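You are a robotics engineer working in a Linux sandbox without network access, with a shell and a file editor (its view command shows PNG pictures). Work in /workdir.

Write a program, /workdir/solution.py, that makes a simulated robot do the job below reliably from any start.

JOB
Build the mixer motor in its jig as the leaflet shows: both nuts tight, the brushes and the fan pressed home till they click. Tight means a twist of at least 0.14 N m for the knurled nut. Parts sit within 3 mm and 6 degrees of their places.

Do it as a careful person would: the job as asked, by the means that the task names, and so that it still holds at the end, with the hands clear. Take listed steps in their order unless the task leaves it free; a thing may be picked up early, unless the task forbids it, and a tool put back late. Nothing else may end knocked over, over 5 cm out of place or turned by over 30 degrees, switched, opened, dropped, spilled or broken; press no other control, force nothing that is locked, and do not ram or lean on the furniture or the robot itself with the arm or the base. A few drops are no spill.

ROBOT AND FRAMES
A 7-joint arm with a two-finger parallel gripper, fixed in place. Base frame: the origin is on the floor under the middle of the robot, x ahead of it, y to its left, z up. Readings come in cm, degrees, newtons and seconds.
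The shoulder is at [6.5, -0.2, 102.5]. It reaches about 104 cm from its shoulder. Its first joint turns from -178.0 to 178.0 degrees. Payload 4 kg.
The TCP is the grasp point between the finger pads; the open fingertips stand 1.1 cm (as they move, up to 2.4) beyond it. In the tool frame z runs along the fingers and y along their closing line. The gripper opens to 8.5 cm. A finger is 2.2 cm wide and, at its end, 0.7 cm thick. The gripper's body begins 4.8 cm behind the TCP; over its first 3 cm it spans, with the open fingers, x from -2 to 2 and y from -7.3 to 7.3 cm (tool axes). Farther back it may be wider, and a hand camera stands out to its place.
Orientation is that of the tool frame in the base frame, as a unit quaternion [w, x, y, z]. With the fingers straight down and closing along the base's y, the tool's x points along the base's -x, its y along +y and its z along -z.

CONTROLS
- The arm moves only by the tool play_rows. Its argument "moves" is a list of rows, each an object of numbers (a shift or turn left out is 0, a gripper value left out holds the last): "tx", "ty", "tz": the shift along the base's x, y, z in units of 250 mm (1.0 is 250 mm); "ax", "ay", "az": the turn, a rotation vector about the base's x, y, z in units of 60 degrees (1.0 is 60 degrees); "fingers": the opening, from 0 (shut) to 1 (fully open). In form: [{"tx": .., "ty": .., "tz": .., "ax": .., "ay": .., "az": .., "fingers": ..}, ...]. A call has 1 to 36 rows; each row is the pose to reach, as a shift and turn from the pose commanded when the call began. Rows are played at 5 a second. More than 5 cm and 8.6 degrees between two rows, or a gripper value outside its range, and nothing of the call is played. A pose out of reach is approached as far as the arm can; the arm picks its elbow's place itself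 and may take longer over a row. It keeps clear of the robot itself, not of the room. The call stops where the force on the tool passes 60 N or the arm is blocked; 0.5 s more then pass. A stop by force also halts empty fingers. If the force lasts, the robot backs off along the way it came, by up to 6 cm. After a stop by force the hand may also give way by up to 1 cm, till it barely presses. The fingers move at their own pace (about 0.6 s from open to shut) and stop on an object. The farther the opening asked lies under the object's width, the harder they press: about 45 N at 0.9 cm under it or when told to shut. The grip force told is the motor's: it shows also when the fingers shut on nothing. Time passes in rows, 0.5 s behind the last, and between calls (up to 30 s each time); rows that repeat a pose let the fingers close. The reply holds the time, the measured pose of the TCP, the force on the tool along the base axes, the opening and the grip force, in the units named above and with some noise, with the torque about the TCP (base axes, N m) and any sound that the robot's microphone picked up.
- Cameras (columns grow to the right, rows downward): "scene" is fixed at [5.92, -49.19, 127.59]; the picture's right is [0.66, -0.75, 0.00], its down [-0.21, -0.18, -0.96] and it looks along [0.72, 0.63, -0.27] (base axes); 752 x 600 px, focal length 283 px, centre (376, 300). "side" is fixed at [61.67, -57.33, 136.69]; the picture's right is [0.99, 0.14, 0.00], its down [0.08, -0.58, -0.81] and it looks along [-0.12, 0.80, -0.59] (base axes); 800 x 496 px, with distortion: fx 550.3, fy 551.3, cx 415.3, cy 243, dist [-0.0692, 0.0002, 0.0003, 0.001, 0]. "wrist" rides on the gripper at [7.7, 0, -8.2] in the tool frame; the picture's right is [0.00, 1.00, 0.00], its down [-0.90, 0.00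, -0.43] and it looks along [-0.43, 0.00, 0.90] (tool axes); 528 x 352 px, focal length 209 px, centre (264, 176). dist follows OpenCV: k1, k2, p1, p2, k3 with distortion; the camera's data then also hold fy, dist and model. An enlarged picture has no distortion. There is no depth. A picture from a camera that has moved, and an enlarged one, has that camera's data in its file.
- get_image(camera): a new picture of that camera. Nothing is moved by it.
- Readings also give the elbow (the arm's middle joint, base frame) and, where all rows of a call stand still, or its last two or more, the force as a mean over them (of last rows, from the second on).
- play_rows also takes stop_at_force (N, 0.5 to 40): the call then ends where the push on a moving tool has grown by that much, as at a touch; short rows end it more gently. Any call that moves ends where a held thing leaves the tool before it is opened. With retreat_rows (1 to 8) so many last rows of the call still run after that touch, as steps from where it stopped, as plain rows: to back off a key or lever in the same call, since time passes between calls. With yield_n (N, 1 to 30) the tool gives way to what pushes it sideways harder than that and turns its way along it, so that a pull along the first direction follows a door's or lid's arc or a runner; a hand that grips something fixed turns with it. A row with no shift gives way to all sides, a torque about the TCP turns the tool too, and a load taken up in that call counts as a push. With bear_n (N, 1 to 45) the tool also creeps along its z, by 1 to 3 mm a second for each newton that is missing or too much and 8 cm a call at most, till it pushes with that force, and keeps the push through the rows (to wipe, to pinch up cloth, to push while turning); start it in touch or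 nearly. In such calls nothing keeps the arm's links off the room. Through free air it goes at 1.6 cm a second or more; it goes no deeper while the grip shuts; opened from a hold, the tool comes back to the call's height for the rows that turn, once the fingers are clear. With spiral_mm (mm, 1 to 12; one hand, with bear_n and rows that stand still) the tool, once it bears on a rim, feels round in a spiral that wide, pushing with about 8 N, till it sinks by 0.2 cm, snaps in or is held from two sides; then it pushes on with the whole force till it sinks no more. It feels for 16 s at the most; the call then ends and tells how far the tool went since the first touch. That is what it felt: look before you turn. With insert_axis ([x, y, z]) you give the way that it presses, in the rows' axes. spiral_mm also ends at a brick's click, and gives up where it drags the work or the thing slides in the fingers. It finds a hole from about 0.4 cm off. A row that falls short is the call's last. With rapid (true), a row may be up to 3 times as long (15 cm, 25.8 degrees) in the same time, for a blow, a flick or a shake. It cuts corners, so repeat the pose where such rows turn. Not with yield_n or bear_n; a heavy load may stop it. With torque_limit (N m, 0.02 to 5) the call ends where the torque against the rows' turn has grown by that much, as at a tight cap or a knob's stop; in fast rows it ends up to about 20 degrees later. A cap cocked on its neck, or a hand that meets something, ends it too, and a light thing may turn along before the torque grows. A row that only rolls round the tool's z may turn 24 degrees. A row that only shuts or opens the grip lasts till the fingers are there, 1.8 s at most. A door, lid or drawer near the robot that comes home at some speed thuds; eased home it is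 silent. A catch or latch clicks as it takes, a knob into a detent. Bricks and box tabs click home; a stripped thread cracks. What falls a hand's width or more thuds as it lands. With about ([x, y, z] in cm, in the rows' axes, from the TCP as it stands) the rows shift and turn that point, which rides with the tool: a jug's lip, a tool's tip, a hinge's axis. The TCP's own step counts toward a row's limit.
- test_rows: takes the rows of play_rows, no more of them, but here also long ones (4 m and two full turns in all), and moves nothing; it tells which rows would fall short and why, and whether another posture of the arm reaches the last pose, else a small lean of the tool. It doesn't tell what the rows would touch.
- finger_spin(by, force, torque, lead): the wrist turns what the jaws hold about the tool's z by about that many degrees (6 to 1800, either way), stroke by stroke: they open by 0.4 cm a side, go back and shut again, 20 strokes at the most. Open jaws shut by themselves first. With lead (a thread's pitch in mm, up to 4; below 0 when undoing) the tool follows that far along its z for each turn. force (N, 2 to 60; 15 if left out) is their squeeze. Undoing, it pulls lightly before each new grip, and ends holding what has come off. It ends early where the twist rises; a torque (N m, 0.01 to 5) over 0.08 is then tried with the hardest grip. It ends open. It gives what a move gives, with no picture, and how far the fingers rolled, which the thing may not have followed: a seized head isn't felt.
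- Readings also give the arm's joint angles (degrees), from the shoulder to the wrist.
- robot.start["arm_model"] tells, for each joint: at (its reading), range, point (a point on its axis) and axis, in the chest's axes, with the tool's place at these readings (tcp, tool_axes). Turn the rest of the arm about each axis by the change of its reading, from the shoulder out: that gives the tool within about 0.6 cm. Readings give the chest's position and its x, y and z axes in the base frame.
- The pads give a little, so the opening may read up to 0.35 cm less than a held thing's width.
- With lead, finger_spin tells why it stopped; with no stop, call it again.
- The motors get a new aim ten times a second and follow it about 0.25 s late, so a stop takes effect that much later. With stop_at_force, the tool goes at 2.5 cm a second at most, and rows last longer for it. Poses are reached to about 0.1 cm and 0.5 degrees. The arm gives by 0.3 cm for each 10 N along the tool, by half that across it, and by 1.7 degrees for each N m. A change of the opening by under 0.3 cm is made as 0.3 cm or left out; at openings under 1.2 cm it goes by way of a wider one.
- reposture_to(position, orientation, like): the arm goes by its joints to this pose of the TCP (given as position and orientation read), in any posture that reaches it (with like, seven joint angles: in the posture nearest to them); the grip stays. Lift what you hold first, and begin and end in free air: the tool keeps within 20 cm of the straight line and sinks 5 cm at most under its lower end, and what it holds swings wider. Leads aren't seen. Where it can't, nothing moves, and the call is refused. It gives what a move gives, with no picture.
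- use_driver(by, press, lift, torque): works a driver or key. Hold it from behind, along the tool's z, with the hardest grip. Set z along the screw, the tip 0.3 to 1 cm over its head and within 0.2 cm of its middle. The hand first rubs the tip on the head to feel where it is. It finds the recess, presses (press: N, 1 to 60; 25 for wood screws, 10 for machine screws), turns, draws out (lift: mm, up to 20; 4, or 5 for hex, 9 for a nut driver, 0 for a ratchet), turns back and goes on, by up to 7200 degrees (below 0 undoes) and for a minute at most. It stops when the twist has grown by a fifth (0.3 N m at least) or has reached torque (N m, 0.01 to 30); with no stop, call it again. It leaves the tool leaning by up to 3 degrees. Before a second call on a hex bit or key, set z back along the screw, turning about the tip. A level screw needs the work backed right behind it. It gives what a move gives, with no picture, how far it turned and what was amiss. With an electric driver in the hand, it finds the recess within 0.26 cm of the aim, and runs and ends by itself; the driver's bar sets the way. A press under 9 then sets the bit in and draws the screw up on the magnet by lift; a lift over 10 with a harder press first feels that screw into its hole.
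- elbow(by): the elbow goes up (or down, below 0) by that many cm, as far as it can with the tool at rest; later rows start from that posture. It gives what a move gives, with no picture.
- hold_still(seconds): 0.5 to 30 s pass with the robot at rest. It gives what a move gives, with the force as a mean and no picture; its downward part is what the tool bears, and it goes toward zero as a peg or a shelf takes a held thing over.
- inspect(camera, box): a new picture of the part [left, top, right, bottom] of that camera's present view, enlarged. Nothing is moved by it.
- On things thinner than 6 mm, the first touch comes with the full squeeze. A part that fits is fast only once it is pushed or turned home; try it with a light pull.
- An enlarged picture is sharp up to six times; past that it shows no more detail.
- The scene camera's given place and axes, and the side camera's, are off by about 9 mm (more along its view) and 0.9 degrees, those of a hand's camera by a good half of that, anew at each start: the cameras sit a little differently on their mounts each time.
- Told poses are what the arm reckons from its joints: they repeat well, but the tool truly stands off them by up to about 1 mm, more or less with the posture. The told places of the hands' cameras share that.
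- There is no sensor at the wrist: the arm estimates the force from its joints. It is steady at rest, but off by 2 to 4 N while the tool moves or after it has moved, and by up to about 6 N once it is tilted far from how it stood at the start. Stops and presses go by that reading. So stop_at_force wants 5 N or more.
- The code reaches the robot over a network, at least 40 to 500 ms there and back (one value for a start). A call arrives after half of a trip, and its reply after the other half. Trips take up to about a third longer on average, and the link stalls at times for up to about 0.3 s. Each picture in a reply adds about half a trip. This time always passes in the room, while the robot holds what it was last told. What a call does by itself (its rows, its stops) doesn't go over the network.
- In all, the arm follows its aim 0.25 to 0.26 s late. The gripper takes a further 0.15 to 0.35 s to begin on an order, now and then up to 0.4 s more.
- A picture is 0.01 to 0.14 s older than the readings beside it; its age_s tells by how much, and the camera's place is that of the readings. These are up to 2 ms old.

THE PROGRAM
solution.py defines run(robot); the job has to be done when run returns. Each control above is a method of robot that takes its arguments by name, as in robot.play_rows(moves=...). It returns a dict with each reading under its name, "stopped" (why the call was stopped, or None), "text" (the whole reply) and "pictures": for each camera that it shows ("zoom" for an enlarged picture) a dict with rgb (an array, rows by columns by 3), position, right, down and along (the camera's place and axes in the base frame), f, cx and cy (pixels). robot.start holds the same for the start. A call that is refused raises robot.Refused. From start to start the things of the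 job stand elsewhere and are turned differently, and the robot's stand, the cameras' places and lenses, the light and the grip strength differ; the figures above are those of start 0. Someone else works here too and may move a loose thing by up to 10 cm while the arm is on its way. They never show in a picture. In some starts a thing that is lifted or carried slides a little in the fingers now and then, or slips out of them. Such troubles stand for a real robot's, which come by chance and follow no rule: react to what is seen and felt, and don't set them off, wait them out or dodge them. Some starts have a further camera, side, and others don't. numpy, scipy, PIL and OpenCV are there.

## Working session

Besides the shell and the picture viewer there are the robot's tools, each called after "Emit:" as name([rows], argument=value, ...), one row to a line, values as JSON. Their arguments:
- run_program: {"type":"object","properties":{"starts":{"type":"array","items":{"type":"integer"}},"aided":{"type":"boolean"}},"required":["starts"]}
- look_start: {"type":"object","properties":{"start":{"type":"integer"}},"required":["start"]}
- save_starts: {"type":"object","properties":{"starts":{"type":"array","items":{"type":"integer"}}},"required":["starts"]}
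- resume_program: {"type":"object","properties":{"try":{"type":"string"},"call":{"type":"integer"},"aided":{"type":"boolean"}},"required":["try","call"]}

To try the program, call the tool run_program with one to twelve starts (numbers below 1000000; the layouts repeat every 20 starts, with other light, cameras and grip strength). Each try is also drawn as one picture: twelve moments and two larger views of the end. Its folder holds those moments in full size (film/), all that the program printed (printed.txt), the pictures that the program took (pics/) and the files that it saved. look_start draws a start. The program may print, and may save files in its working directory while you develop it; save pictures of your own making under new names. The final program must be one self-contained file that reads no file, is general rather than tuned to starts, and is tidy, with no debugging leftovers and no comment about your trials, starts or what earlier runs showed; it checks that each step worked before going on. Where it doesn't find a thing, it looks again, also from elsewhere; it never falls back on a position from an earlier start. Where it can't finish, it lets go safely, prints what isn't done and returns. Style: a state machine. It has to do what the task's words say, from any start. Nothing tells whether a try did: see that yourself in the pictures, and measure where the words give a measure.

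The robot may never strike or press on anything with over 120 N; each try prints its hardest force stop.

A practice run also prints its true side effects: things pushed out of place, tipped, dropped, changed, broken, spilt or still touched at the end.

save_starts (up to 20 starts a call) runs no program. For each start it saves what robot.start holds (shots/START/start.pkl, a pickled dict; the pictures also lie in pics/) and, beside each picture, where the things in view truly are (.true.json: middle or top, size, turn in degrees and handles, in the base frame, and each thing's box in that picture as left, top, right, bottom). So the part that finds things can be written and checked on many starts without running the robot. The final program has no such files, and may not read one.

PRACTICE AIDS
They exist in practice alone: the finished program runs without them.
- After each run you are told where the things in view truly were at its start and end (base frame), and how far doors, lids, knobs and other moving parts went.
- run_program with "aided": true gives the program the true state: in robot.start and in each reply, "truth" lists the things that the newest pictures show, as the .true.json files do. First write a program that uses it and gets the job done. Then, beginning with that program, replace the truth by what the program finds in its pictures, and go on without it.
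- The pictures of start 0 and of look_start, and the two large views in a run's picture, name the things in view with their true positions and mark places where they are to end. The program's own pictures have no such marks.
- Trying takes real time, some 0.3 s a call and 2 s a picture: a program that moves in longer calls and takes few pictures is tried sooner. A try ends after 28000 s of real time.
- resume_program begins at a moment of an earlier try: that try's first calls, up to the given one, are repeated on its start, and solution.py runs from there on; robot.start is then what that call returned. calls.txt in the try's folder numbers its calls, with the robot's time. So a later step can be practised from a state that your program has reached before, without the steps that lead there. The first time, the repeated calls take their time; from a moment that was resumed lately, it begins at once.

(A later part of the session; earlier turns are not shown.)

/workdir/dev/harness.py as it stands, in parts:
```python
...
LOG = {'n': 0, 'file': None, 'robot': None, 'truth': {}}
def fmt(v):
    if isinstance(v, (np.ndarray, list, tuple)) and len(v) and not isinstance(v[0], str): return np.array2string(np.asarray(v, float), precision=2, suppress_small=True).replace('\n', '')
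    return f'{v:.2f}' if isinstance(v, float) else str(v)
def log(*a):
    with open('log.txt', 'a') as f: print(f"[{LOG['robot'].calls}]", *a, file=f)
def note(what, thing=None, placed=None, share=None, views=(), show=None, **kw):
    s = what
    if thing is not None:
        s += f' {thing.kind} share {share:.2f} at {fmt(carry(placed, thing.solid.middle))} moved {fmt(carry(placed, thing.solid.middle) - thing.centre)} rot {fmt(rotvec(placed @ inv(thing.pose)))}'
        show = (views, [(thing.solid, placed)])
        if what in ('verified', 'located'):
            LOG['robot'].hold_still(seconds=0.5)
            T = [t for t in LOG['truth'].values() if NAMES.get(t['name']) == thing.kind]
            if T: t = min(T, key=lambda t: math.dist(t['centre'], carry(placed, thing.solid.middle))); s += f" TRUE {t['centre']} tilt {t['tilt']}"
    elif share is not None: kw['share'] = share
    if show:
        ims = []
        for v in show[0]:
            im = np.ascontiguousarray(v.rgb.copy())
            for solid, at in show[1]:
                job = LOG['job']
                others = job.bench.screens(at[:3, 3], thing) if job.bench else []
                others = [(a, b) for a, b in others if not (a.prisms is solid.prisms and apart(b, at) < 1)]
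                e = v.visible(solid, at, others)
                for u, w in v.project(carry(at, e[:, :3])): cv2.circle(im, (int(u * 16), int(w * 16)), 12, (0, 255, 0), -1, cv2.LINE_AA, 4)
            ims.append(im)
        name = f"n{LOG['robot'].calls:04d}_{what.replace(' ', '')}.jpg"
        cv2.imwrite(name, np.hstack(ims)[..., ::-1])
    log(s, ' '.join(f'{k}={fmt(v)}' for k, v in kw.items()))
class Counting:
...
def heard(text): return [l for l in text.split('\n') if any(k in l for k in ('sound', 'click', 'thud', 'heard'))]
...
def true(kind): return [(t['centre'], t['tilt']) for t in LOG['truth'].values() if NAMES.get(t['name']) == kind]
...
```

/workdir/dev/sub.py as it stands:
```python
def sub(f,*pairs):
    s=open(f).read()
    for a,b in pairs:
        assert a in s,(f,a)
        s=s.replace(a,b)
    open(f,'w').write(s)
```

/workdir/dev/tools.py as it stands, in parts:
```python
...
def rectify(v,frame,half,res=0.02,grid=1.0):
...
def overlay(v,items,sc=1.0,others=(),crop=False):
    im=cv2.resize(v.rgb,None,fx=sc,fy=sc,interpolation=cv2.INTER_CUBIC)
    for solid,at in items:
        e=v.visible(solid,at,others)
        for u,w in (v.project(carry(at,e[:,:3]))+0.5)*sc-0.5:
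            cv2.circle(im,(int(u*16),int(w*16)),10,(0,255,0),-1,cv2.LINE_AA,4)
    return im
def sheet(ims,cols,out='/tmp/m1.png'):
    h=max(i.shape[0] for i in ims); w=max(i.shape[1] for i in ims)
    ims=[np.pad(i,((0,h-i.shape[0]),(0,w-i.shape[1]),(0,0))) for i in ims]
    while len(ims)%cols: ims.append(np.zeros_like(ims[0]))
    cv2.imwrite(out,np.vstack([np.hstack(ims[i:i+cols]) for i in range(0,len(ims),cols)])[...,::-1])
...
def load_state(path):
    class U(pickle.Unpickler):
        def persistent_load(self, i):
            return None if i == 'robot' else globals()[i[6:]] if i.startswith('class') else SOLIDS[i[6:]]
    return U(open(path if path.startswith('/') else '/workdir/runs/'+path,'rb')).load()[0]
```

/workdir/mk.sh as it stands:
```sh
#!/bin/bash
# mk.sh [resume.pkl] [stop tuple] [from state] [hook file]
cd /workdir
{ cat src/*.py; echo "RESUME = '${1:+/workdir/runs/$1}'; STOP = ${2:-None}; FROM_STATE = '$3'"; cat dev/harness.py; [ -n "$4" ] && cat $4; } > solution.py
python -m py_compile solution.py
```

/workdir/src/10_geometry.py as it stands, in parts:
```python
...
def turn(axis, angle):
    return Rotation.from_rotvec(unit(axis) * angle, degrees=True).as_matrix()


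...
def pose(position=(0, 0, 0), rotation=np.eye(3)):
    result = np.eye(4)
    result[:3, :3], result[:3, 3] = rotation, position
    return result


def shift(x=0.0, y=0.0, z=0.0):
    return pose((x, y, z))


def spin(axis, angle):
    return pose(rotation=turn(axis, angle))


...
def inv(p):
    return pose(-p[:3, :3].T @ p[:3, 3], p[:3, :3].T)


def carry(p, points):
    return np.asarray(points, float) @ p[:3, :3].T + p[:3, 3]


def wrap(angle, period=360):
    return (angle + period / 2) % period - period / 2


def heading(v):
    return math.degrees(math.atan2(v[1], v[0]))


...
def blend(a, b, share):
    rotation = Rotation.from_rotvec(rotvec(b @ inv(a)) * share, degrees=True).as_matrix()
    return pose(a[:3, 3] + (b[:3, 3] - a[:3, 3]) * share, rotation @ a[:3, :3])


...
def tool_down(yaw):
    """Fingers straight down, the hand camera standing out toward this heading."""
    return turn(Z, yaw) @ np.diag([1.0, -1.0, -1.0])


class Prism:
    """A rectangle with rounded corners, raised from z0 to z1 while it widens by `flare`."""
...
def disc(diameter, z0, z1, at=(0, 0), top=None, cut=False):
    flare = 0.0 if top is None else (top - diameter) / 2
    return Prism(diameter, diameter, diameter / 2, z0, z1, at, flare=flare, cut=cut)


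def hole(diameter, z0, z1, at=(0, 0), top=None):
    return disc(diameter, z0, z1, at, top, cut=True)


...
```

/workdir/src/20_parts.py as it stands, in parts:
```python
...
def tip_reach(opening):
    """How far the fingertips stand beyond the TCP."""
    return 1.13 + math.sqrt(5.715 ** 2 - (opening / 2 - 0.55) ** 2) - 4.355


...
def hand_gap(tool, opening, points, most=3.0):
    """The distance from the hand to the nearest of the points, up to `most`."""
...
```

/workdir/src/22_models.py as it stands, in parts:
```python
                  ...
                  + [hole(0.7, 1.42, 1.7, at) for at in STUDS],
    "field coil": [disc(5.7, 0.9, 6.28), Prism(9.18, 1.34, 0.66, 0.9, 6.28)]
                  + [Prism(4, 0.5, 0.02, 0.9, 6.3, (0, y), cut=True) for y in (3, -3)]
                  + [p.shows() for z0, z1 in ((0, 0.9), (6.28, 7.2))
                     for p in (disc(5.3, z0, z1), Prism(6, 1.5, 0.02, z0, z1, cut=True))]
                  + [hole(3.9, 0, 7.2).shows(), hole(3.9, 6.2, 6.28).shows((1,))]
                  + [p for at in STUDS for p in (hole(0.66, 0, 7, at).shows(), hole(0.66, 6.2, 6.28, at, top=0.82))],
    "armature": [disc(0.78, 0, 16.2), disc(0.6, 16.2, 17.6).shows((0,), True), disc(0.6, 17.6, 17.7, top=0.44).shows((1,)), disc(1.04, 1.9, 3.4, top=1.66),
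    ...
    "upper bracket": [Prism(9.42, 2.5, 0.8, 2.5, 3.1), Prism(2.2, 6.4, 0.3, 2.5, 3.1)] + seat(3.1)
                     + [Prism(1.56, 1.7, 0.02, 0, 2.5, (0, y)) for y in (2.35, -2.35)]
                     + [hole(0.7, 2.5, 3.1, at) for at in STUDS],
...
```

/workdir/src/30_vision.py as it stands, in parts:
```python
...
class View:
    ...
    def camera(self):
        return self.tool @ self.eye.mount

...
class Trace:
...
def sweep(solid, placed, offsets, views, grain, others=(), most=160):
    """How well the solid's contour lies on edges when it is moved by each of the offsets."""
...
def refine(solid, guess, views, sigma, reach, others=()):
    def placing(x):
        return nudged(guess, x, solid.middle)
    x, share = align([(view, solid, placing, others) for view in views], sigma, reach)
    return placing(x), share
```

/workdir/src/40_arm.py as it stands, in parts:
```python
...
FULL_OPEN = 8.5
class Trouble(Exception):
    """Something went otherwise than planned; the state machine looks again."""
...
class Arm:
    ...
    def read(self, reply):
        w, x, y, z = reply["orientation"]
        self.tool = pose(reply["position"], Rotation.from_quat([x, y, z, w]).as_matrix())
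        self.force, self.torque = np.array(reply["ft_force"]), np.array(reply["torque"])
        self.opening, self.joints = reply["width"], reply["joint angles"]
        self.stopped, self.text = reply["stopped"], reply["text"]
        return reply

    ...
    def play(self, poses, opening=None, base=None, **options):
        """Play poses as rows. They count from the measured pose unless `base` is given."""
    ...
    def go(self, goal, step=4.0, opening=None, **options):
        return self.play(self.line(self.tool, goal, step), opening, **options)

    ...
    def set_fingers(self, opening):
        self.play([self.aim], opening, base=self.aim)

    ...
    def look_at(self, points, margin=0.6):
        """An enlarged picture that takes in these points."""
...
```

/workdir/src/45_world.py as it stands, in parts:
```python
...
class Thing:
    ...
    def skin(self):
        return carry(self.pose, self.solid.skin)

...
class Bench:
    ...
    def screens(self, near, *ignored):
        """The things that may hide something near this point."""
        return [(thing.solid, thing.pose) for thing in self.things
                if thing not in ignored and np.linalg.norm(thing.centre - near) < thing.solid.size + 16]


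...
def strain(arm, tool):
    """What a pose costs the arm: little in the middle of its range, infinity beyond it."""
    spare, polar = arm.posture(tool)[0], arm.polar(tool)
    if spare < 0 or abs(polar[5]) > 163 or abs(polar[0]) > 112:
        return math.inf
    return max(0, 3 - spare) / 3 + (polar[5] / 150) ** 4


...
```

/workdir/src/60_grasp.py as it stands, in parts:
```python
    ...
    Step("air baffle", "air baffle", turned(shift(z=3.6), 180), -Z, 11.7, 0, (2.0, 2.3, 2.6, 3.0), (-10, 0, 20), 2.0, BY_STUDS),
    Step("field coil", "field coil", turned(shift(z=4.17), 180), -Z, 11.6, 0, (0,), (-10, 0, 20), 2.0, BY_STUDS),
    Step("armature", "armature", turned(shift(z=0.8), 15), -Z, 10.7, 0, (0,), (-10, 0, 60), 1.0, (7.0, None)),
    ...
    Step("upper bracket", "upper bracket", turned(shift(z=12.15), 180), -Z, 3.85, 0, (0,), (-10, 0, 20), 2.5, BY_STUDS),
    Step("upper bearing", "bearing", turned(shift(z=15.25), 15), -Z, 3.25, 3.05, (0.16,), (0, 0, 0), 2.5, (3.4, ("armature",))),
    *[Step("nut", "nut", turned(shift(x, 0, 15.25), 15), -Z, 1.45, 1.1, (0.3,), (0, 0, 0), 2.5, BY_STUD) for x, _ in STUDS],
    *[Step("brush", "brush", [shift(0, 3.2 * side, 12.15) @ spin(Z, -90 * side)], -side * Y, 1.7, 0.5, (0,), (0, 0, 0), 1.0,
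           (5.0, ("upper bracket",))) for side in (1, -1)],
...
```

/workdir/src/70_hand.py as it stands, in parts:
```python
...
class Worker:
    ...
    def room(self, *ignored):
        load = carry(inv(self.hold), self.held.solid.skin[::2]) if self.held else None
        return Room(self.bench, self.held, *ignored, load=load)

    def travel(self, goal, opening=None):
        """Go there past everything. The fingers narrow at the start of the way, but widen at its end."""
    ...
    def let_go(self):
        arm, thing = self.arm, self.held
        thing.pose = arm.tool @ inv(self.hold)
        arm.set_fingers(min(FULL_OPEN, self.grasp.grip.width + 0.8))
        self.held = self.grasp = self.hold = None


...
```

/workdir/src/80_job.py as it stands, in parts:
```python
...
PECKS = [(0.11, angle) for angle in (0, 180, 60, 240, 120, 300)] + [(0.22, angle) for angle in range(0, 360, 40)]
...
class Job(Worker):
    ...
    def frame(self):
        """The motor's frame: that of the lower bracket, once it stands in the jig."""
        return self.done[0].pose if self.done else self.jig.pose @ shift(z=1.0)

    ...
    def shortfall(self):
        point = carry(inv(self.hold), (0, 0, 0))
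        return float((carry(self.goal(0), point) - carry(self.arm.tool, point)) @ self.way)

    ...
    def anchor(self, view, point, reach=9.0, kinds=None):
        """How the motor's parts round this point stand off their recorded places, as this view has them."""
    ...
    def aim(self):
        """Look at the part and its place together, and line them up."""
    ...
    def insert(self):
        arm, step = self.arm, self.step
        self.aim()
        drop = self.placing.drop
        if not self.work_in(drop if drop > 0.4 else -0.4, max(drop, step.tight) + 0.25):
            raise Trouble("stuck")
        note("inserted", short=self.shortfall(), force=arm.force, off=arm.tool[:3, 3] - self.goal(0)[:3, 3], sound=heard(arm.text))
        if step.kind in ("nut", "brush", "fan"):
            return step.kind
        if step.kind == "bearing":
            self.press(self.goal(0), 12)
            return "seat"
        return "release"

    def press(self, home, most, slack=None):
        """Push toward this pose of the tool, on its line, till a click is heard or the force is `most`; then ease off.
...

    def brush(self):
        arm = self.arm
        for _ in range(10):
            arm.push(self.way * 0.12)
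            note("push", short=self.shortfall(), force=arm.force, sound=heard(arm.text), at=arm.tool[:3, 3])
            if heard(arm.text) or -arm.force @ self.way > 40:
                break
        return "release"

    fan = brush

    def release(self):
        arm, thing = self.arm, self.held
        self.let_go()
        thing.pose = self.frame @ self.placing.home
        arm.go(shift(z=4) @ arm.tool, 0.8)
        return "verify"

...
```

View /tmp/m1.png

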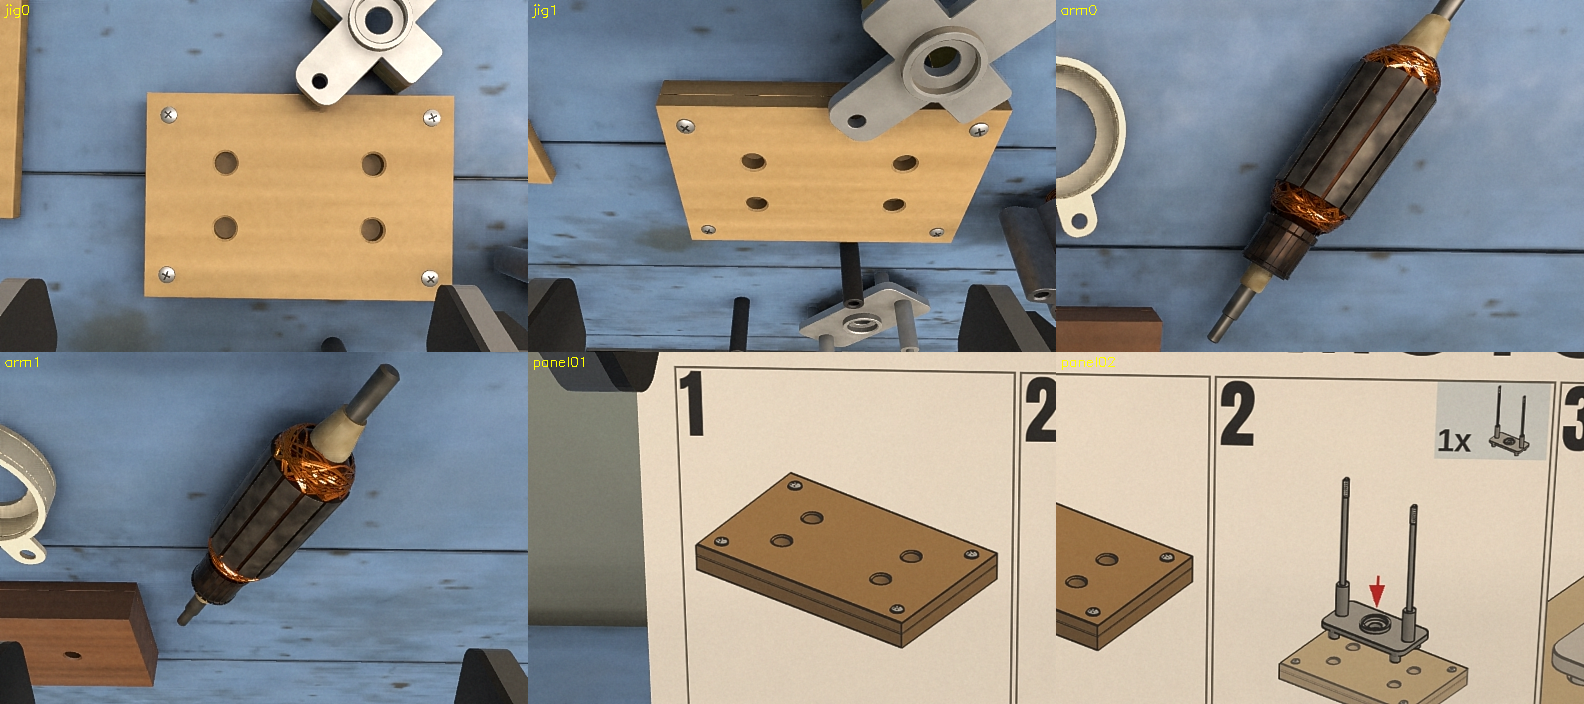

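```bash
cd /workdir && cat > dev/h_t.py <<'EOF'
def hook(job, state):
    arm = job.arm
    def T():
        LOG['truth'].clear()
        arm.read(arm.robot.hold_still(seconds=0.5))
        return true('lower bracket'), true('armature'), true('field coil'), arm.force
    top = carry(job.frame, (3.9, 0, 15.6))
    yaw = min((heading(job.frame[:, 1]), heading(-job.frame[:, 1])), key=lambda a: abs(wrap(a - 30)))
    goal = pose(top, tool_down(yaw))
    job.travel(shift(z=6) @ goal, 2.0)
    arm.go(goal, 0.5)
    log(T())
    arm.set_fingers(0)
    for i in range(6):
        arm.go(shift(z=0.25) @ arm.tool, 0.1)
        log(fmt(arm.tool[:3, 3] - goal[:3, 3]), T())
    return None
EOF
./mk.sh 020_start0/s0227_5_locate.pkl None "" dev/h_t.py
```

```text
(no output)
```

Emit:
resume_program(try="runs/020_start0", call=227, aided=true)

```text
start 0: the program ran to its end; ended at 420 s after 16 calls; force stops 0; side effects: mix foot is still touched; picture: runs/030_start0/film.png
truly, at the start (base frame, cm): lower bracket middle [65.4, 28.6, 80.3], turned -40.0 degrees; sealed bearing middle [48.6, 6.5, 73.7], turned -92.0 degrees; mixer armature middle [45.2, 65.8, 73.8], turned 61.0 degrees; air baffle middle [43.6, 53.8, 72.8], turned 18.0 degrees; field coil middle [53.5, 39.3, 75.6], turned -100.0 degrees; upper bracket middle [41.6, 28.5, 73.7], turned -44.0 degrees; sealed bearing middle [48.4, 0.5, 73.7], turned -92.0 degrees; spacer sleeve middle [65.8, 19.4, 74.1], turned -167.0 degrees; spacer sleeve middle [57.8, 27.0, 74.1], turned -179.0 degrees; knurled nut middle [77.9, -7.8, 72.8], turned -47.0 degrees; carbon brush middle [65.5, 6.0, 72.7], turned -93.0 degrees; knurled nut middle [48.3, -12.9, 72.8], turned 24.0 degrees; carbon brush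 middle [62.4, -4.5, 72.7], turned -75.0 degrees; cooling fan middle [57.1, -10.6, 72.8], turned 50.0 degrees; drilled block middle [55.8, 55.0, 73.2], turned -90.0 degrees
truly, at the end (base frame, cm): lower bracket middle [49.8, 25.1, 81.8], turned -90.0 degrees; sealed bearing middle [49.8, 25.0, 75.6], turned 30.0 degrees; mixer armature middle [49.8, 25.1, 82.8], turned 74.0 degrees; air baffle middle [49.8, 25.0, 78.0], turned 90.0 degrees; field coil middle [49.8, 25.1, 81.4], turned -90.0 degrees; upper bracket middle [41.6, 28.5, 73.7], turned -44.0 degrees; sealed bearing middle [48.4, 0.5, 73.7], turned -92.0 degrees; spacer sleeve middle [65.8, 19.4, 74.1], turned -167.0 degrees; spacer sleeve middle [57.8, 27.0, 74.1], turned -179.0 degrees; knurled nut middle [77.9, -7.8, 72.8], turned -47.0 degrees; carbon brush middle [65.5, 6.0, 72.7], turned -93.0 degrees; knurled nut middle [48.3, -12.9, 72.8], turned 24.0 degrees; carbon brush middle [62.4, -4.5, 72.7], turned -75.0 degrees; cooling fan middle [57.1, -10.6, 72.8], turned 50.0 degrees; parts board middle [44.9, 0.6, 73.0], turned -92.0 degrees; leaflet middle [85.3, 25.1, 85.3], turned -91.0 degrees
done 5 None
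```

```bash
cd /workdir && ./lg 030 "pre-grasp\|in hand" 400
```

```text
[230] ([([49.8, 25.0, 81.3], 0)], [([49.9, 25.0, 82.6], 0)], [([49.8, 25.0, 80.9], 0)], array([ 0.1, -3.9, 14.7]))
[233] [ 0.04 -0.09  0.59] ([([49.8, 25.0, 81.3], 0)], [([49.8, 25.0, 82.6], 0)], [([49.8, 25.0, 80.9], 0)], array([-0.6, -4.3,  6.8]))
[235] [ 0.04 -0.09  0.59] ([([49.8, 25.0, 81.3], 0)], [([49.8, 25.0, 82.6], 0)], [([49.8, 25.0, 80.9], 0)], array([ 0.2, -4. ,  3. ]))
[237] [0.04 0.05 0.65] ([([49.8, 25.1, 81.4], 0)], [([49.8, 25.1, 82.7], 1)], [([49.8, 25.1, 80.9], 0)], array([-0.5, -4.1, -3.8]))
[239] [0.04 0.06 0.69] ([([49.8, 25.1, 81.4], 1)], [([49.8, 25.0, 82.6], 0)], [([49.8, 25.1, 81.0], 1)], array([-0.4, -2.5, -8.1]))
[241] [0.05 0.09 0.96] ([([49.8, 25.1, 81.7], 1)], [([49.8, 25.2, 82.7], 1)], [([49.8, 25.1, 81.2], 1)], array([ -0.4,  -1.9, -10.2]))
[243] [0.04 0.1  1.14] ([([49.8, 25.1, 81.8], 1)], [([49.8, 25.1, 82.8], 1)], [([49.8, 25.1, 81.4], 1)], array([ -1.1,  -0.4, -12.7]))
```

```bash
cd /workdir && cat > /tmp/t.py <<'EOF'
exec(open('/workdir/dev/tools.py').read())
job=load_state('026_start0/s0402_9_locate.pkl'); V=load_state('028_start0/views.pkl')
ub=job.done[7]; print((inv(job.frame)@ub.pose)[:3], job.frame[:3])
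ims=[]
for v in V[3:5]:
    at,share=refine(ub.solid,ub.pose,[v],(0.2,0.2,0.2,0.3,0.3,0.5),0.4,job.bench.screens(ub.centre,ub)); print(share,(inv(job.frame)@at)[:3,3])
    s=np.sign(carry(inv(at),v.camera[:3,3])[1])
    face=at@pose((0,3.2*s,1.25),np.column_stack([(-s,0,0),(0,0,1),(0,s,0)]))
    ims.append(rectify(v,face,(1.5,2.0),0.01,0.5))
    ims.append(overlay(v,[(t.solid,t.pose if t is not ub else at) for t in job.done[3:]],1.13,job.bench.screens(ub.centre)))
sheet([ims[0],ims[1],ims[2],ims[3]],2)
EOF
python /tmp/t.py
```

```text
[[ 1.    -0.006 -0.     0.057]
 [ 0.006  1.     0.     0.058]
 [ 0.    -0.     1.    12.149]] [[-0.009  1.     0.    49.75 ]
 [-1.    -0.009 -0.    25.144]
 [-0.    -0.     1.    73.061]]
0.5558264256310823 [ 0.203  0.391 12.202]
0.5115709673193788 [ 0.049 -0.121 12.158]
```

View /tmp/m1.png

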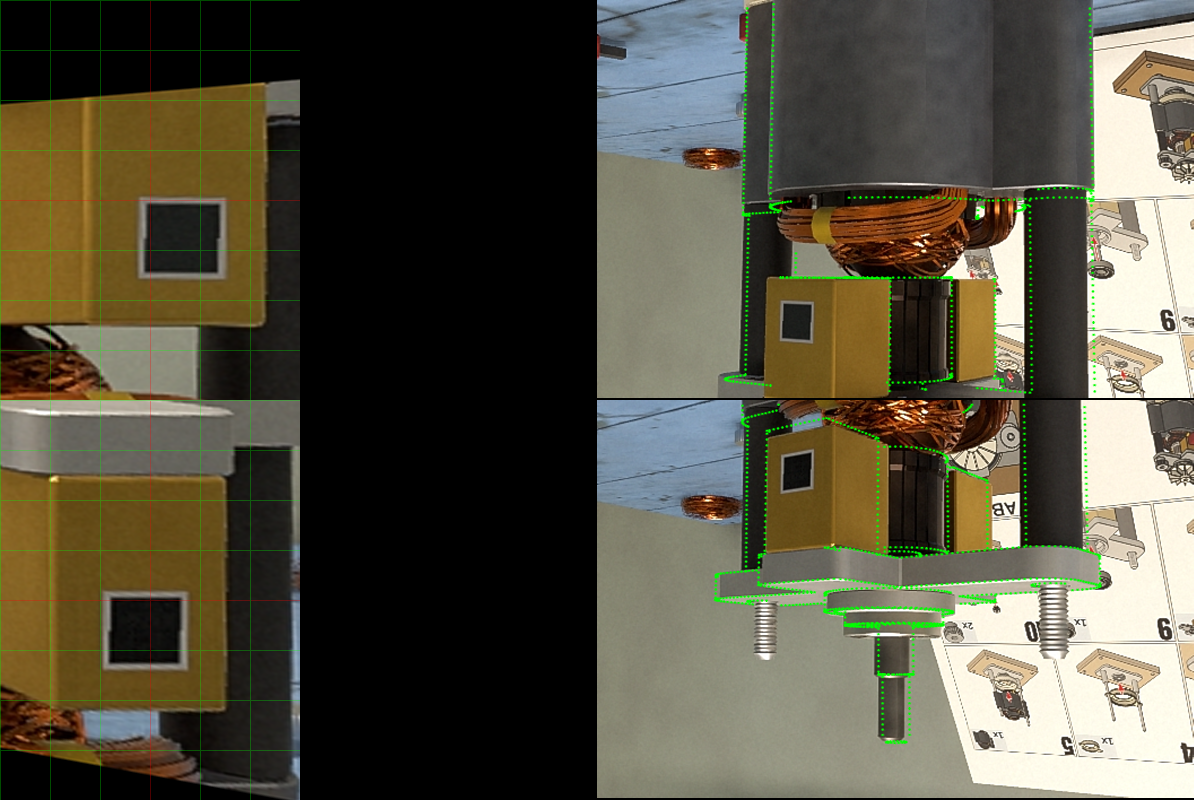

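```bash
cd /workdir && python - <<'EOF'
exec(open('dev/sub.py').read())
sub('src/60_grasp.py',("shift(z=15.25), 15), -Z, 3.25, 3.05,","shift(z=15.5), 15), -Z, 3.0, 2.8,"),("side, 12.15)","side, 12.3)"),("shift(z=4.17), 180), -Z, 11.6","shift(z=4.28), 180), -Z, 11.4"),
 ("15.25), 15), -Z, 1.45, 1.1, (0.3,)","15.22), 15), -Z, 1.45, 0.6, (0.3,)"),("-side * Y, 1.7, 0.5,","-side * Y, 1.7, 0.8,"))
sub('src/22_models.py',("""[disc(5.7, 0.9, 6.28), Prism(9.18, 1.34, 0.66, 0.9, 6.28)]""","[disc(5.7, 1.0, 6.2), Prism(9.18, 1.34, 0.66, 1.0, 6.2)]"),
 ("((0, 0.9), (6.28, 7.2))","((0, 1.0), (6.2, 7.2))"),("hole(3.9, 6.2, 6.28)","hole(3.9, 6.12, 6.2)"),("hole(0.66, 6.2, 6.28, at","hole(0.66, 6.12, 6.2, at"),
 ("Prism(1.56, 1.7, 0.02, 0, 2.5","Prism(1.68, 1.7, 0.02, 0, 2.5"))
s=open('src/80_job.py').read()
a=s.index("    def brush("); b=s.index("    fan = brush")
s=s[:a]+'''    def brush(self):
        self.press(self.goal(0), 30)
        log(self.arm.text[-500:])
        return "release"

'''+s[b:]
open('src/80_job.py','w').write(s)
sub('dev/harness.py',("    log(s, ' '.join(","""    if what == 'push' and LOG.get('watch'):
        LOG['truth'].clear(); LOG['robot'].hold_still(seconds=0.5); kw['T'] = str([true(k) for k in LOG['watch']])
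    log(s, ' '.join("""))
EOF
cat > dev/h_t.py <<'EOF'
def hook(job, state):
    job.done[8].pose = shift(z=0.25) @ job.done[8].pose
    job.done[3].pose = shift(z=0.03) @ job.done[3].pose
    job.done.append(job.done[-1])
    LOG['watch'] = ('lower bracket', 'upper bracket')
    return state
EOF
./mk.sh 026_start0/s0440_10_locate.pkl "(12,'locate')" "" dev/h_t.py
```

```text
(no output)
```

Emit:
resume_program(try="runs/026_start0", call=440, aided=true)

```text
start 0: the program ran to its end; ended at 958 s after 47 calls; force stops 0; side effects: none; picture: runs/031_start0/film.png
truly, at the start (base frame, cm): lower bracket middle [65.4, 28.6, 80.3], turned -40.0 degrees; sealed bearing middle [48.6, 6.5, 73.7], turned -92.0 degrees; mixer armature middle [45.2, 65.8, 73.8], turned 61.0 degrees; air baffle middle [43.6, 53.8, 72.8], turned 18.0 degrees; field coil middle [53.5, 39.3, 75.6], turned -100.0 degrees; upper bracket middle [41.6, 28.5, 73.7], turned -44.0 degrees; sealed bearing middle [48.4, 0.5, 73.7], turned -92.0 degrees; spacer sleeve middle [65.8, 19.4, 74.1], turned -167.0 degrees; spacer sleeve middle [57.8, 27.0, 74.1], turned -179.0 degrees; knurled nut middle [77.9, -7.8, 72.8], turned -47.0 degrees; carbon brush middle [65.5, 6.0, 72.7], turned -93.0 degrees; knurled nut middle [48.3, -12.9, 72.8], turned 24.0 degrees; carbon brush middle [62.4, -4.5, 72.7], turned -75.0 degrees; cooling fan middle [57.1, -10.6, 72.8], turned 50.0 degrees; drilled block middle [55.8, 55.0, 73.2], turned -90.0 degrees
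truly, at the end (base frame, cm): lower bracket middle [49.9, 25.0, 81.3], turned -90.0 degrees; mixer armature middle [49.8, 25.0, 82.6], turned 75.0 degrees; air baffle middle [49.8, 25.0, 77.5], turned 90.0 degrees; field coil middle [49.9, 25.1, 80.9], turned -90.0 degrees; upper bracket middle [49.8, 25.0, 86.9], turned -89.0 degrees; sealed bearing middle [49.8, 25.0, 88.9], turned -120.0 degrees; spacer sleeve middle [49.9, 21.1, 85.5], turned -150.0 degrees; knurled nut middle [77.9, -7.8, 72.8], turned -47.0 degrees; carbon brush middle [53.6, 25.0, 86.0], turned 90.0 degrees; knurled nut middle [49.9, 21.1, 89.0], turned 64.0 degrees; carbon brush middle [62.4, -4.5, 72.7], turned -75.0 degrees; cooling fan middle [57.1, -10.6, 72.8], turned 50.0 degrees; parts board middle [44.9, 0.6, 73.0], turned -91.0 degrees; leaflet middle [85.3, 25.1, 85.3], turned -91.0 degrees; drilled block middle [55.8, 55.0, 73.2], turned -90.0 degrees
done 12 locate
```

```bash
cd /workdir && ./lg 031 "pre-grasp" 300
```

```text
[440] == locate brush t=0
[445] located brush share 0.60 at [65.46  6.18 72.7 ] moved [-0.04  0.18 -0.  ] rot [-0.   -0.   -0.69] TRUE [65.5, 6.0, 72.7] tilt 90 score=0.66
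[445] grasp cost=1.91 pitch=0 hold=[-1.35  0.    2.72] polar=[ 6.15 58.43 74.72 -0.    0.   -9.84]
[452] closed width=1.39 want=1.40 force=[ 0.6 -2.4  2.1] err=[ 0.08 -0.03  0.  ]
[453] in hand brush share 0.61 at [65.42  6.2  72.66] moved [-0.03  0.01 -0.04] rot [ 0.12 -0.02  0.02] x=[-0.07 -0.01  0.   -0.01 -0.01 -0.13]
[455] in hand brush share 0.66 at [65.41  6.21 76.68] moved [-0.01  0.01  4.02] rot [ 0.01  0.24 -0.18] x=[-0.    0.    0.02  0.02 -0.26 -0.17]
[455] placing cost=1.86 drop=0 polar=[ 27.52  54.28  88.06   0.41   0.48 152.12]
[458] in hand brush share 0.69 at [55.65 25.09 85.99] moved [-9.76 18.88  9.31] rot [  -0.57    0.17 -176.82] x=[ 0.    0.   -0.01  0.03  0.39 -0.17]
[459] anchor x=[-0.04  0.01 -0.01  0.   -0.    0.04] share=0.84
[464] aimed errs=[0.08 0.09 0.05 0.05 0.03]
[466] inserted short=-0.08 force=[ 4.  -2.3  4.3] off=[-0.12 -0.03  0.28] sound=[]
[466] == brush brush t=61
[467] push short=-0.12 off=[ 0.    0.03 -0.28] force=[ 4.  -2.3  4.3] sound=[] T=[[([49.3, 25.0, 81.5], 4)], [([48.9, 25.0, 87.0], 4)]]
[469] push short=-0.22 off=[ 0.    0.03 -0.32] force=[ 4.9 -3.3  8.3] sound=[] T=[[([49.2, 25.0, 81.5], 4)], [([48.9, 25.0, 87.0], 4)]]
[471] push short=-0.30 off=[ 0.    0.02 -0.33] force=[ 6.7 -3.7 11.4] sound=[] T=[[([49.2, 25.0, 81.5], 4)], [([48.8, 25.0, 87.0], 4)]]
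[473] push short=-0.36 off=[ 0.    0.03 -0.36] force=[ 8.1 -4.4 15.6] sound=[] T=[[([49.2, 25.0, 81.5], 4)], [([48.7, 25.0, 87.0], 4)]]
[475] push short=-0.42 off=[ 0.    0.02 -0.4 ] force=[10.3 -5.7 21.3] sound=[] T=[[([49.1, 25.0, 81.5], 5)], [([48.6, 25.0, 87.0], 5)]]
[477] push short=-0.50 off=[ 0.    0.01 -0.4 ] force=[12.  -6.2 25.3] sound=[] T=[[([49.1, 25.0, 81.5], 5)], [([48.6, 25.0, 87.0], 5)]]
[478] clock: 944.0
position: [53.76, 25.08, 88.41]
orientation: [0.01, 0.0, 1.0, 0.002]
ft_force: [5.8, -3.2, 3.7]
torque: [0.4, -0.89, -0.21]
width: 1.39
grip_force: 42.3
joint angles: [8.0, 44.1, -36.2, 80.9, 28.0, 62.9, 131.2]
elbow: [34.82, 3.39, 133.0]
joints allow a turn about the tool's z of: [360.0, -60.0]
chest position: [0.02, 0.01, 102.47]
chest axes: [[1.0, 0.0, -0.0001], [0.0, 1.0, 0.0], [0.0001, 0.0, 1.0]]
[486] anchor x=[ 0.1  -0.05 -0.   -0.   -0.01  0.21] share=0.48
[486] anchor x=[ 0.09 -0.05 -0.   -0.   -0.01  0.27] share=0.46
[487] verified brush share 0.24 at [52.96 25.13 86.08] moved [0.   0.01 0.02] rot [ 0.46 -0.37  0.07] TRUE [52.6, 25.0, 86.4] tilt 88 local=[-0.02  3.21 12.32] tilt=0.60
[487] == locate brush t=146
```

```bash
cd /workdir && python - <<'EOF'
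exec(open('dev/sub.py').read())
sub('src/60_grasp.py',("-side * Y, 1.7, 0.8, (0,)","-side * Y, 1.7, 0.8, (0.8,)"))
s=open('src/80_job.py').read()
a=s.index("    def brush("); b=s.index("    def release(")
s=s[:a]+'''    def give(self):
        """How far the top of the motor has given way to the part."""
        top = self.done[7]
        view = self.arm.look_at(top.skin[::10], 1.0)
        shifts = np.arange(-0.2, 1.1, 0.04)
        scores = sweep(top.solid, self.bias @ top.pose, shifts[:, None] * self.way, [view], 0.08, self.bench.screens(top.centre, top))
        note("give", shift=shifts[scores.argmax()], score=scores.max(), show=([view], [(top.solid, pose(shifts[scores.argmax()] * self.way) @ self.bias @ top.pose)]))
        return shifts[scores.argmax()]

    def plug(self):
        """Slide a brush part way into its holder. A miss is seen, not felt: the motor tips that easily."""
        arm, step, centre = self.arm, self.step, self.bias
        for radius, angle in [(0, 0)] + PECKS:
            self.bias = pose(turn(self.way, angle) @ Z * radius) @ centre
            arm.go(self.goal(step.lead + 0.25), 0.1)
            arm.go(self.goal(step.lead - 0.5), 0.1, stop_at_force=7)
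            if self.shortfall() + self.give() < step.lead - 0.3:
                arm.go(self.goal(self.placing.drop), 0.1, stop_at_force=7)
                self.give()
                thing, short = self.held, self.shortfall()
                self.let_go()
                thing.pose = pose(-self.way * short) @ self.frame @ self.placing.home
                arm.go(shift(z=4) @ arm.tool, 0.5)
                return "pinch"
            arm.go(self.goal(step.lead + 0.3), 0.15)
        raise Trouble("the brush finds no way in")

    def pinch(self):
        """Squeeze a brush home: one finger on its cap, the other behind the upper bracket."""
        arm, brush, top = self.arm, self.part, self.done[7]
        home = self.frame @ self.placing.home
        width = 6.76
        poses = [home @ shift(3.2) @ spin(Z, 12 * side) @ pose((-1.41, -2.15 * side, 0.45 + tip_reach(width)), tool_down(yaw))
                 for side in (1, -1) for yaw in (90, -90)]
        goal = min(poses, key=lambda tool: strain(arm, tool))
        self.travel(shift(z=6) @ goal, FULL_OPEN)
        view = arm.look_at(np.vstack([top.skin[::10], brush.skin[::10]]), 0.8)
        bias = self.anchor(view, top.centre, 6.0, ("upper bracket",))
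        shorts = np.arange(-0.1, 1.5, 0.04)
        scores = sweep(brush.solid, bias @ home, -shorts[:, None] * self.way, [view], 0.1, self.bench.screens(brush.centre, brush))
        short = shorts[scores.argmax()]
        note("brush stands", short=short, score=scores.max(), gap=self.room().hand_gap(pose(-self.way * short / 2) @ goal, FULL_OPEN), show=([view], [(brush.solid, pose(-self.way * short) @ bias @ home)]))
        goal = bias @ goal
        start = pose(-self.way * short / 2) @ goal
        arm.go(shift(z=2.4) @ start, 0.6)
        arm.go(shift(z=2.0) @ start, 0.2)
        if not arm.go(start, 0.2, stop_at_force=7):
            note("pinch stopped", off=arm.tool[:3, 3] - start[:3, 3], force=arm.force)
        arm.set_fingers(width + short + 0.1)
        for k in range(1, 7):
            arm.play([blend(start, goal, min(1, 0.3 * k / short))], width + short - 0.3 * k, base=arm.aim)
            note("push", width=arm.opening, force=arm.force, torque=arm.torque, sound=heard(arm.text), off=arm.tool[:3, 3] - goal[:3, 3])
            if heard(arm.text):
                log(arm.text)
                break
        arm.set_fingers(FULL_OPEN)
        brush.pose = home
        arm.go(shift(z=5) @ arm.tool, 0.6)
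        return "verify"

    def fan(self):
        self.press(self.goal(0), 30)
        return "release"

'''+s[b:]
s=s.replace("""        self.aim()
        drop =""","""        self.aim()
        if step.kind == "brush":
            return "plug"
        drop =""").replace('("nut", "brush", "fan")','("nut", "fan")')
open('src/80_job.py','w').write(s)
EOF
cat > dev/h_t.py <<'EOF'
def hook(job, state):
    job.done[8].pose = shift(z=0.25) @ job.done[8].pose
    job.done[3].pose = shift(z=0.03) @ job.done[3].pose
    job.done.append(job.done[-1])
    LOG['watch'] = ('lower bracket', 'brush')
    return state
EOF
./mk.sh 026_start0/s0440_10_locate.pkl "(12,'locate')" "" dev/h_t.py
cat > /tmp/t.py <<'EOF'
exec(open('/workdir/dev/tools.py').read())
job=load_state('031_start0/s0487_12_locate.pkl'); arm=job.arm; room=job.room()
home=job.frame@job.placing.home
for side in (1,-1):
  for yaw in (90,-90):
    tool=home @ shift(3.2) @ spin(Z, 12 * side) @ pose((-1.41, -2.15 * side, 0.45 + tip_reach(6.76)), tool_down(yaw))
    l=inv(job.frame)@tool
    print(side,yaw,[carry(l,(x,y,tip_reach(6.76))).round(2).tolist() for y in (3.38,-3.38) for x in (-1.1,1.1)],strain(arm,tool),[round(room.hand_gap(tool,o),2) for o in (6.76,7.5,8.5)])
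EOF
python /tmp/t.py
```

```text
1 90 [[-2.77, -2.6, 12.75], [-0.62, -2.15, 12.75], [-4.17, 4.01, 12.75], [-2.02, 4.47, 12.75]] 0.29072846701111715 [-0.36, -0.35, -0.1]
1 -90 [[-2.02, 4.47, 12.75], [-4.17, 4.01, 12.75], [-0.62, -2.15, 12.75], [-2.77, -2.6, 12.75]] 0.04703653123143519 [-0.36, -0.35, -0.1]
-1 90 [[0.62, -2.15, 12.75], [2.77, -2.6, 12.75], [2.02, 4.47, 12.75], [4.17, 4.01, 12.75]] 0.5555247530573545 [-0.36, -0.32, -0.07]
-1 -90 [[4.17, 4.01, 12.75], [2.02, 4.47, 12.75], [2.77, -2.6, 12.75], [0.62, -2.15, 12.75]] 0.01284776888851435 [-0.36, -0.32, -0.07]
```

```bash
cd /workdir && ls -la . src dev && wc -l src/*.py && cat mk.sh && cat lg
```

```text
.:
total 152
drwxr-xr-x  9 agent agent  4096 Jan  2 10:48 .
drwxr-xr-x 22 root  root   4096 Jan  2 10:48 ..
drwxr-xr-x  2 agent agent  4096 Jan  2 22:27 __pycache__
drwxr-xr-x  2 agent agent  4096 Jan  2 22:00 dev
-rwxr-xr-x  1 agent agent   197 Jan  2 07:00 lg
-rwxr-xr-x  1 agent agent   271 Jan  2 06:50 mk.sh
drwxr-xr-x  2 agent agent  4096 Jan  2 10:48 pics
drwxr-xr-x 35 agent agent  4096 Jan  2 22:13 runs
drwxr-xr-x 22 agent agent  4096 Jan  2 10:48 shots
-rw-r--r--  1 agent agent 78325 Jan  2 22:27 solution.py
drwxr-xr-x  2 agent agent  4096 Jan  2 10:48 src
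drwxr-xr-x  3 agent agent  4096 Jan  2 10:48 start0
-rw-r--r--  1 agent agent 28488 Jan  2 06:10 truth_all.txt

dev:
total 44
drwxr-xr-x 2 agent agent 4096 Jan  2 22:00 .
drwxr-xr-x 9 agent agent 4096 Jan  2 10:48 ..
-rw-r--r-- 1 agent agent 2706 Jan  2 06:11 base.py
-rw-r--r-- 1 agent agent 2367 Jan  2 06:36 e1.py
-rw-r--r-- 1 agent agent 1770 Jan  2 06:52 h_measure.py
-rw-r--r-- 1 agent agent  231 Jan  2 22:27 h_t.py
-rw-r--r-- 1 agent agent 5803 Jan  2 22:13 harness.py
-rw-r--r-- 1 agent agent  547 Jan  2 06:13 mont.py
-rw-r--r-- 1 agent agent  140 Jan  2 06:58 sub.py
-rw-r--r-- 1 agent agent 3628 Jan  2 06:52 tools.py

src:
total 92
drwxr-xr-x 2 agent agent  4096 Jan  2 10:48 .
drwxr-xr-x 9 agent agent  4096 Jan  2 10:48 ..
-rw-r--r-- 1 agent agent 10454 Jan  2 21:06 10_geometry.py
-rw-r--r-- 1 agent agent  2472 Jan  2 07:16 20_parts.py
-rw-r--r-- 1 agent agent  3607 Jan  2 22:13 22_models.py
-rw-r--r-- 1 agent agent  9944 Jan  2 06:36 30_vision.py
-rw-r--r-- 1 agent agent  6491 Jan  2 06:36 40_arm.py
-rw-r--r-- 1 agent agent  5043 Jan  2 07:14 45_world.py
-rw-r--r-- 1 agent agent  3842 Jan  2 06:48 50_survey.py
-rw-r--r-- 1 agent agent  8106 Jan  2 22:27 60_grasp.py
-rw-r--r-- 1 agent agent  6804 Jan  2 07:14 70_hand.py
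-rw-r--r-- 1 agent agent 15433 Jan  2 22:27 80_job.py
  244 src/10_geometry.py
   54 src/20_parts.py
   52 src/22_models.py
  200 src/30_vision.py
  137 src/40_arm.py
  119 src/45_world.py
   81 src/50_survey.py
  147 src/60_grasp.py
  131 src/70_hand.py
  316 src/80_job.py
 1481 total
#!/bin/bash
# mk.sh [resume.pkl] [stop tuple] [from state] [hook file]
cd /workdir
{ cat src/*.py; echo "RESUME = '${1:+/workdir/runs/$1}'; STOP = ${2:-None}; FROM_STATE = '$3'"; cat dev/harness.py; [ -n "$4" ] && cat $4; } > solution.py
python -m py_compile solution.py
#!/bin/bash
# lg run [grep -v pattern]
d=$(ls -d /workdir/runs/$1* | head -1); grep -v "${2:-^$}" $d/log.txt | grep -v '^\[[0-9]*\] == \(pick\|bring\|insert\|release\|verify\)' | cut -c1-${3:-210}
```

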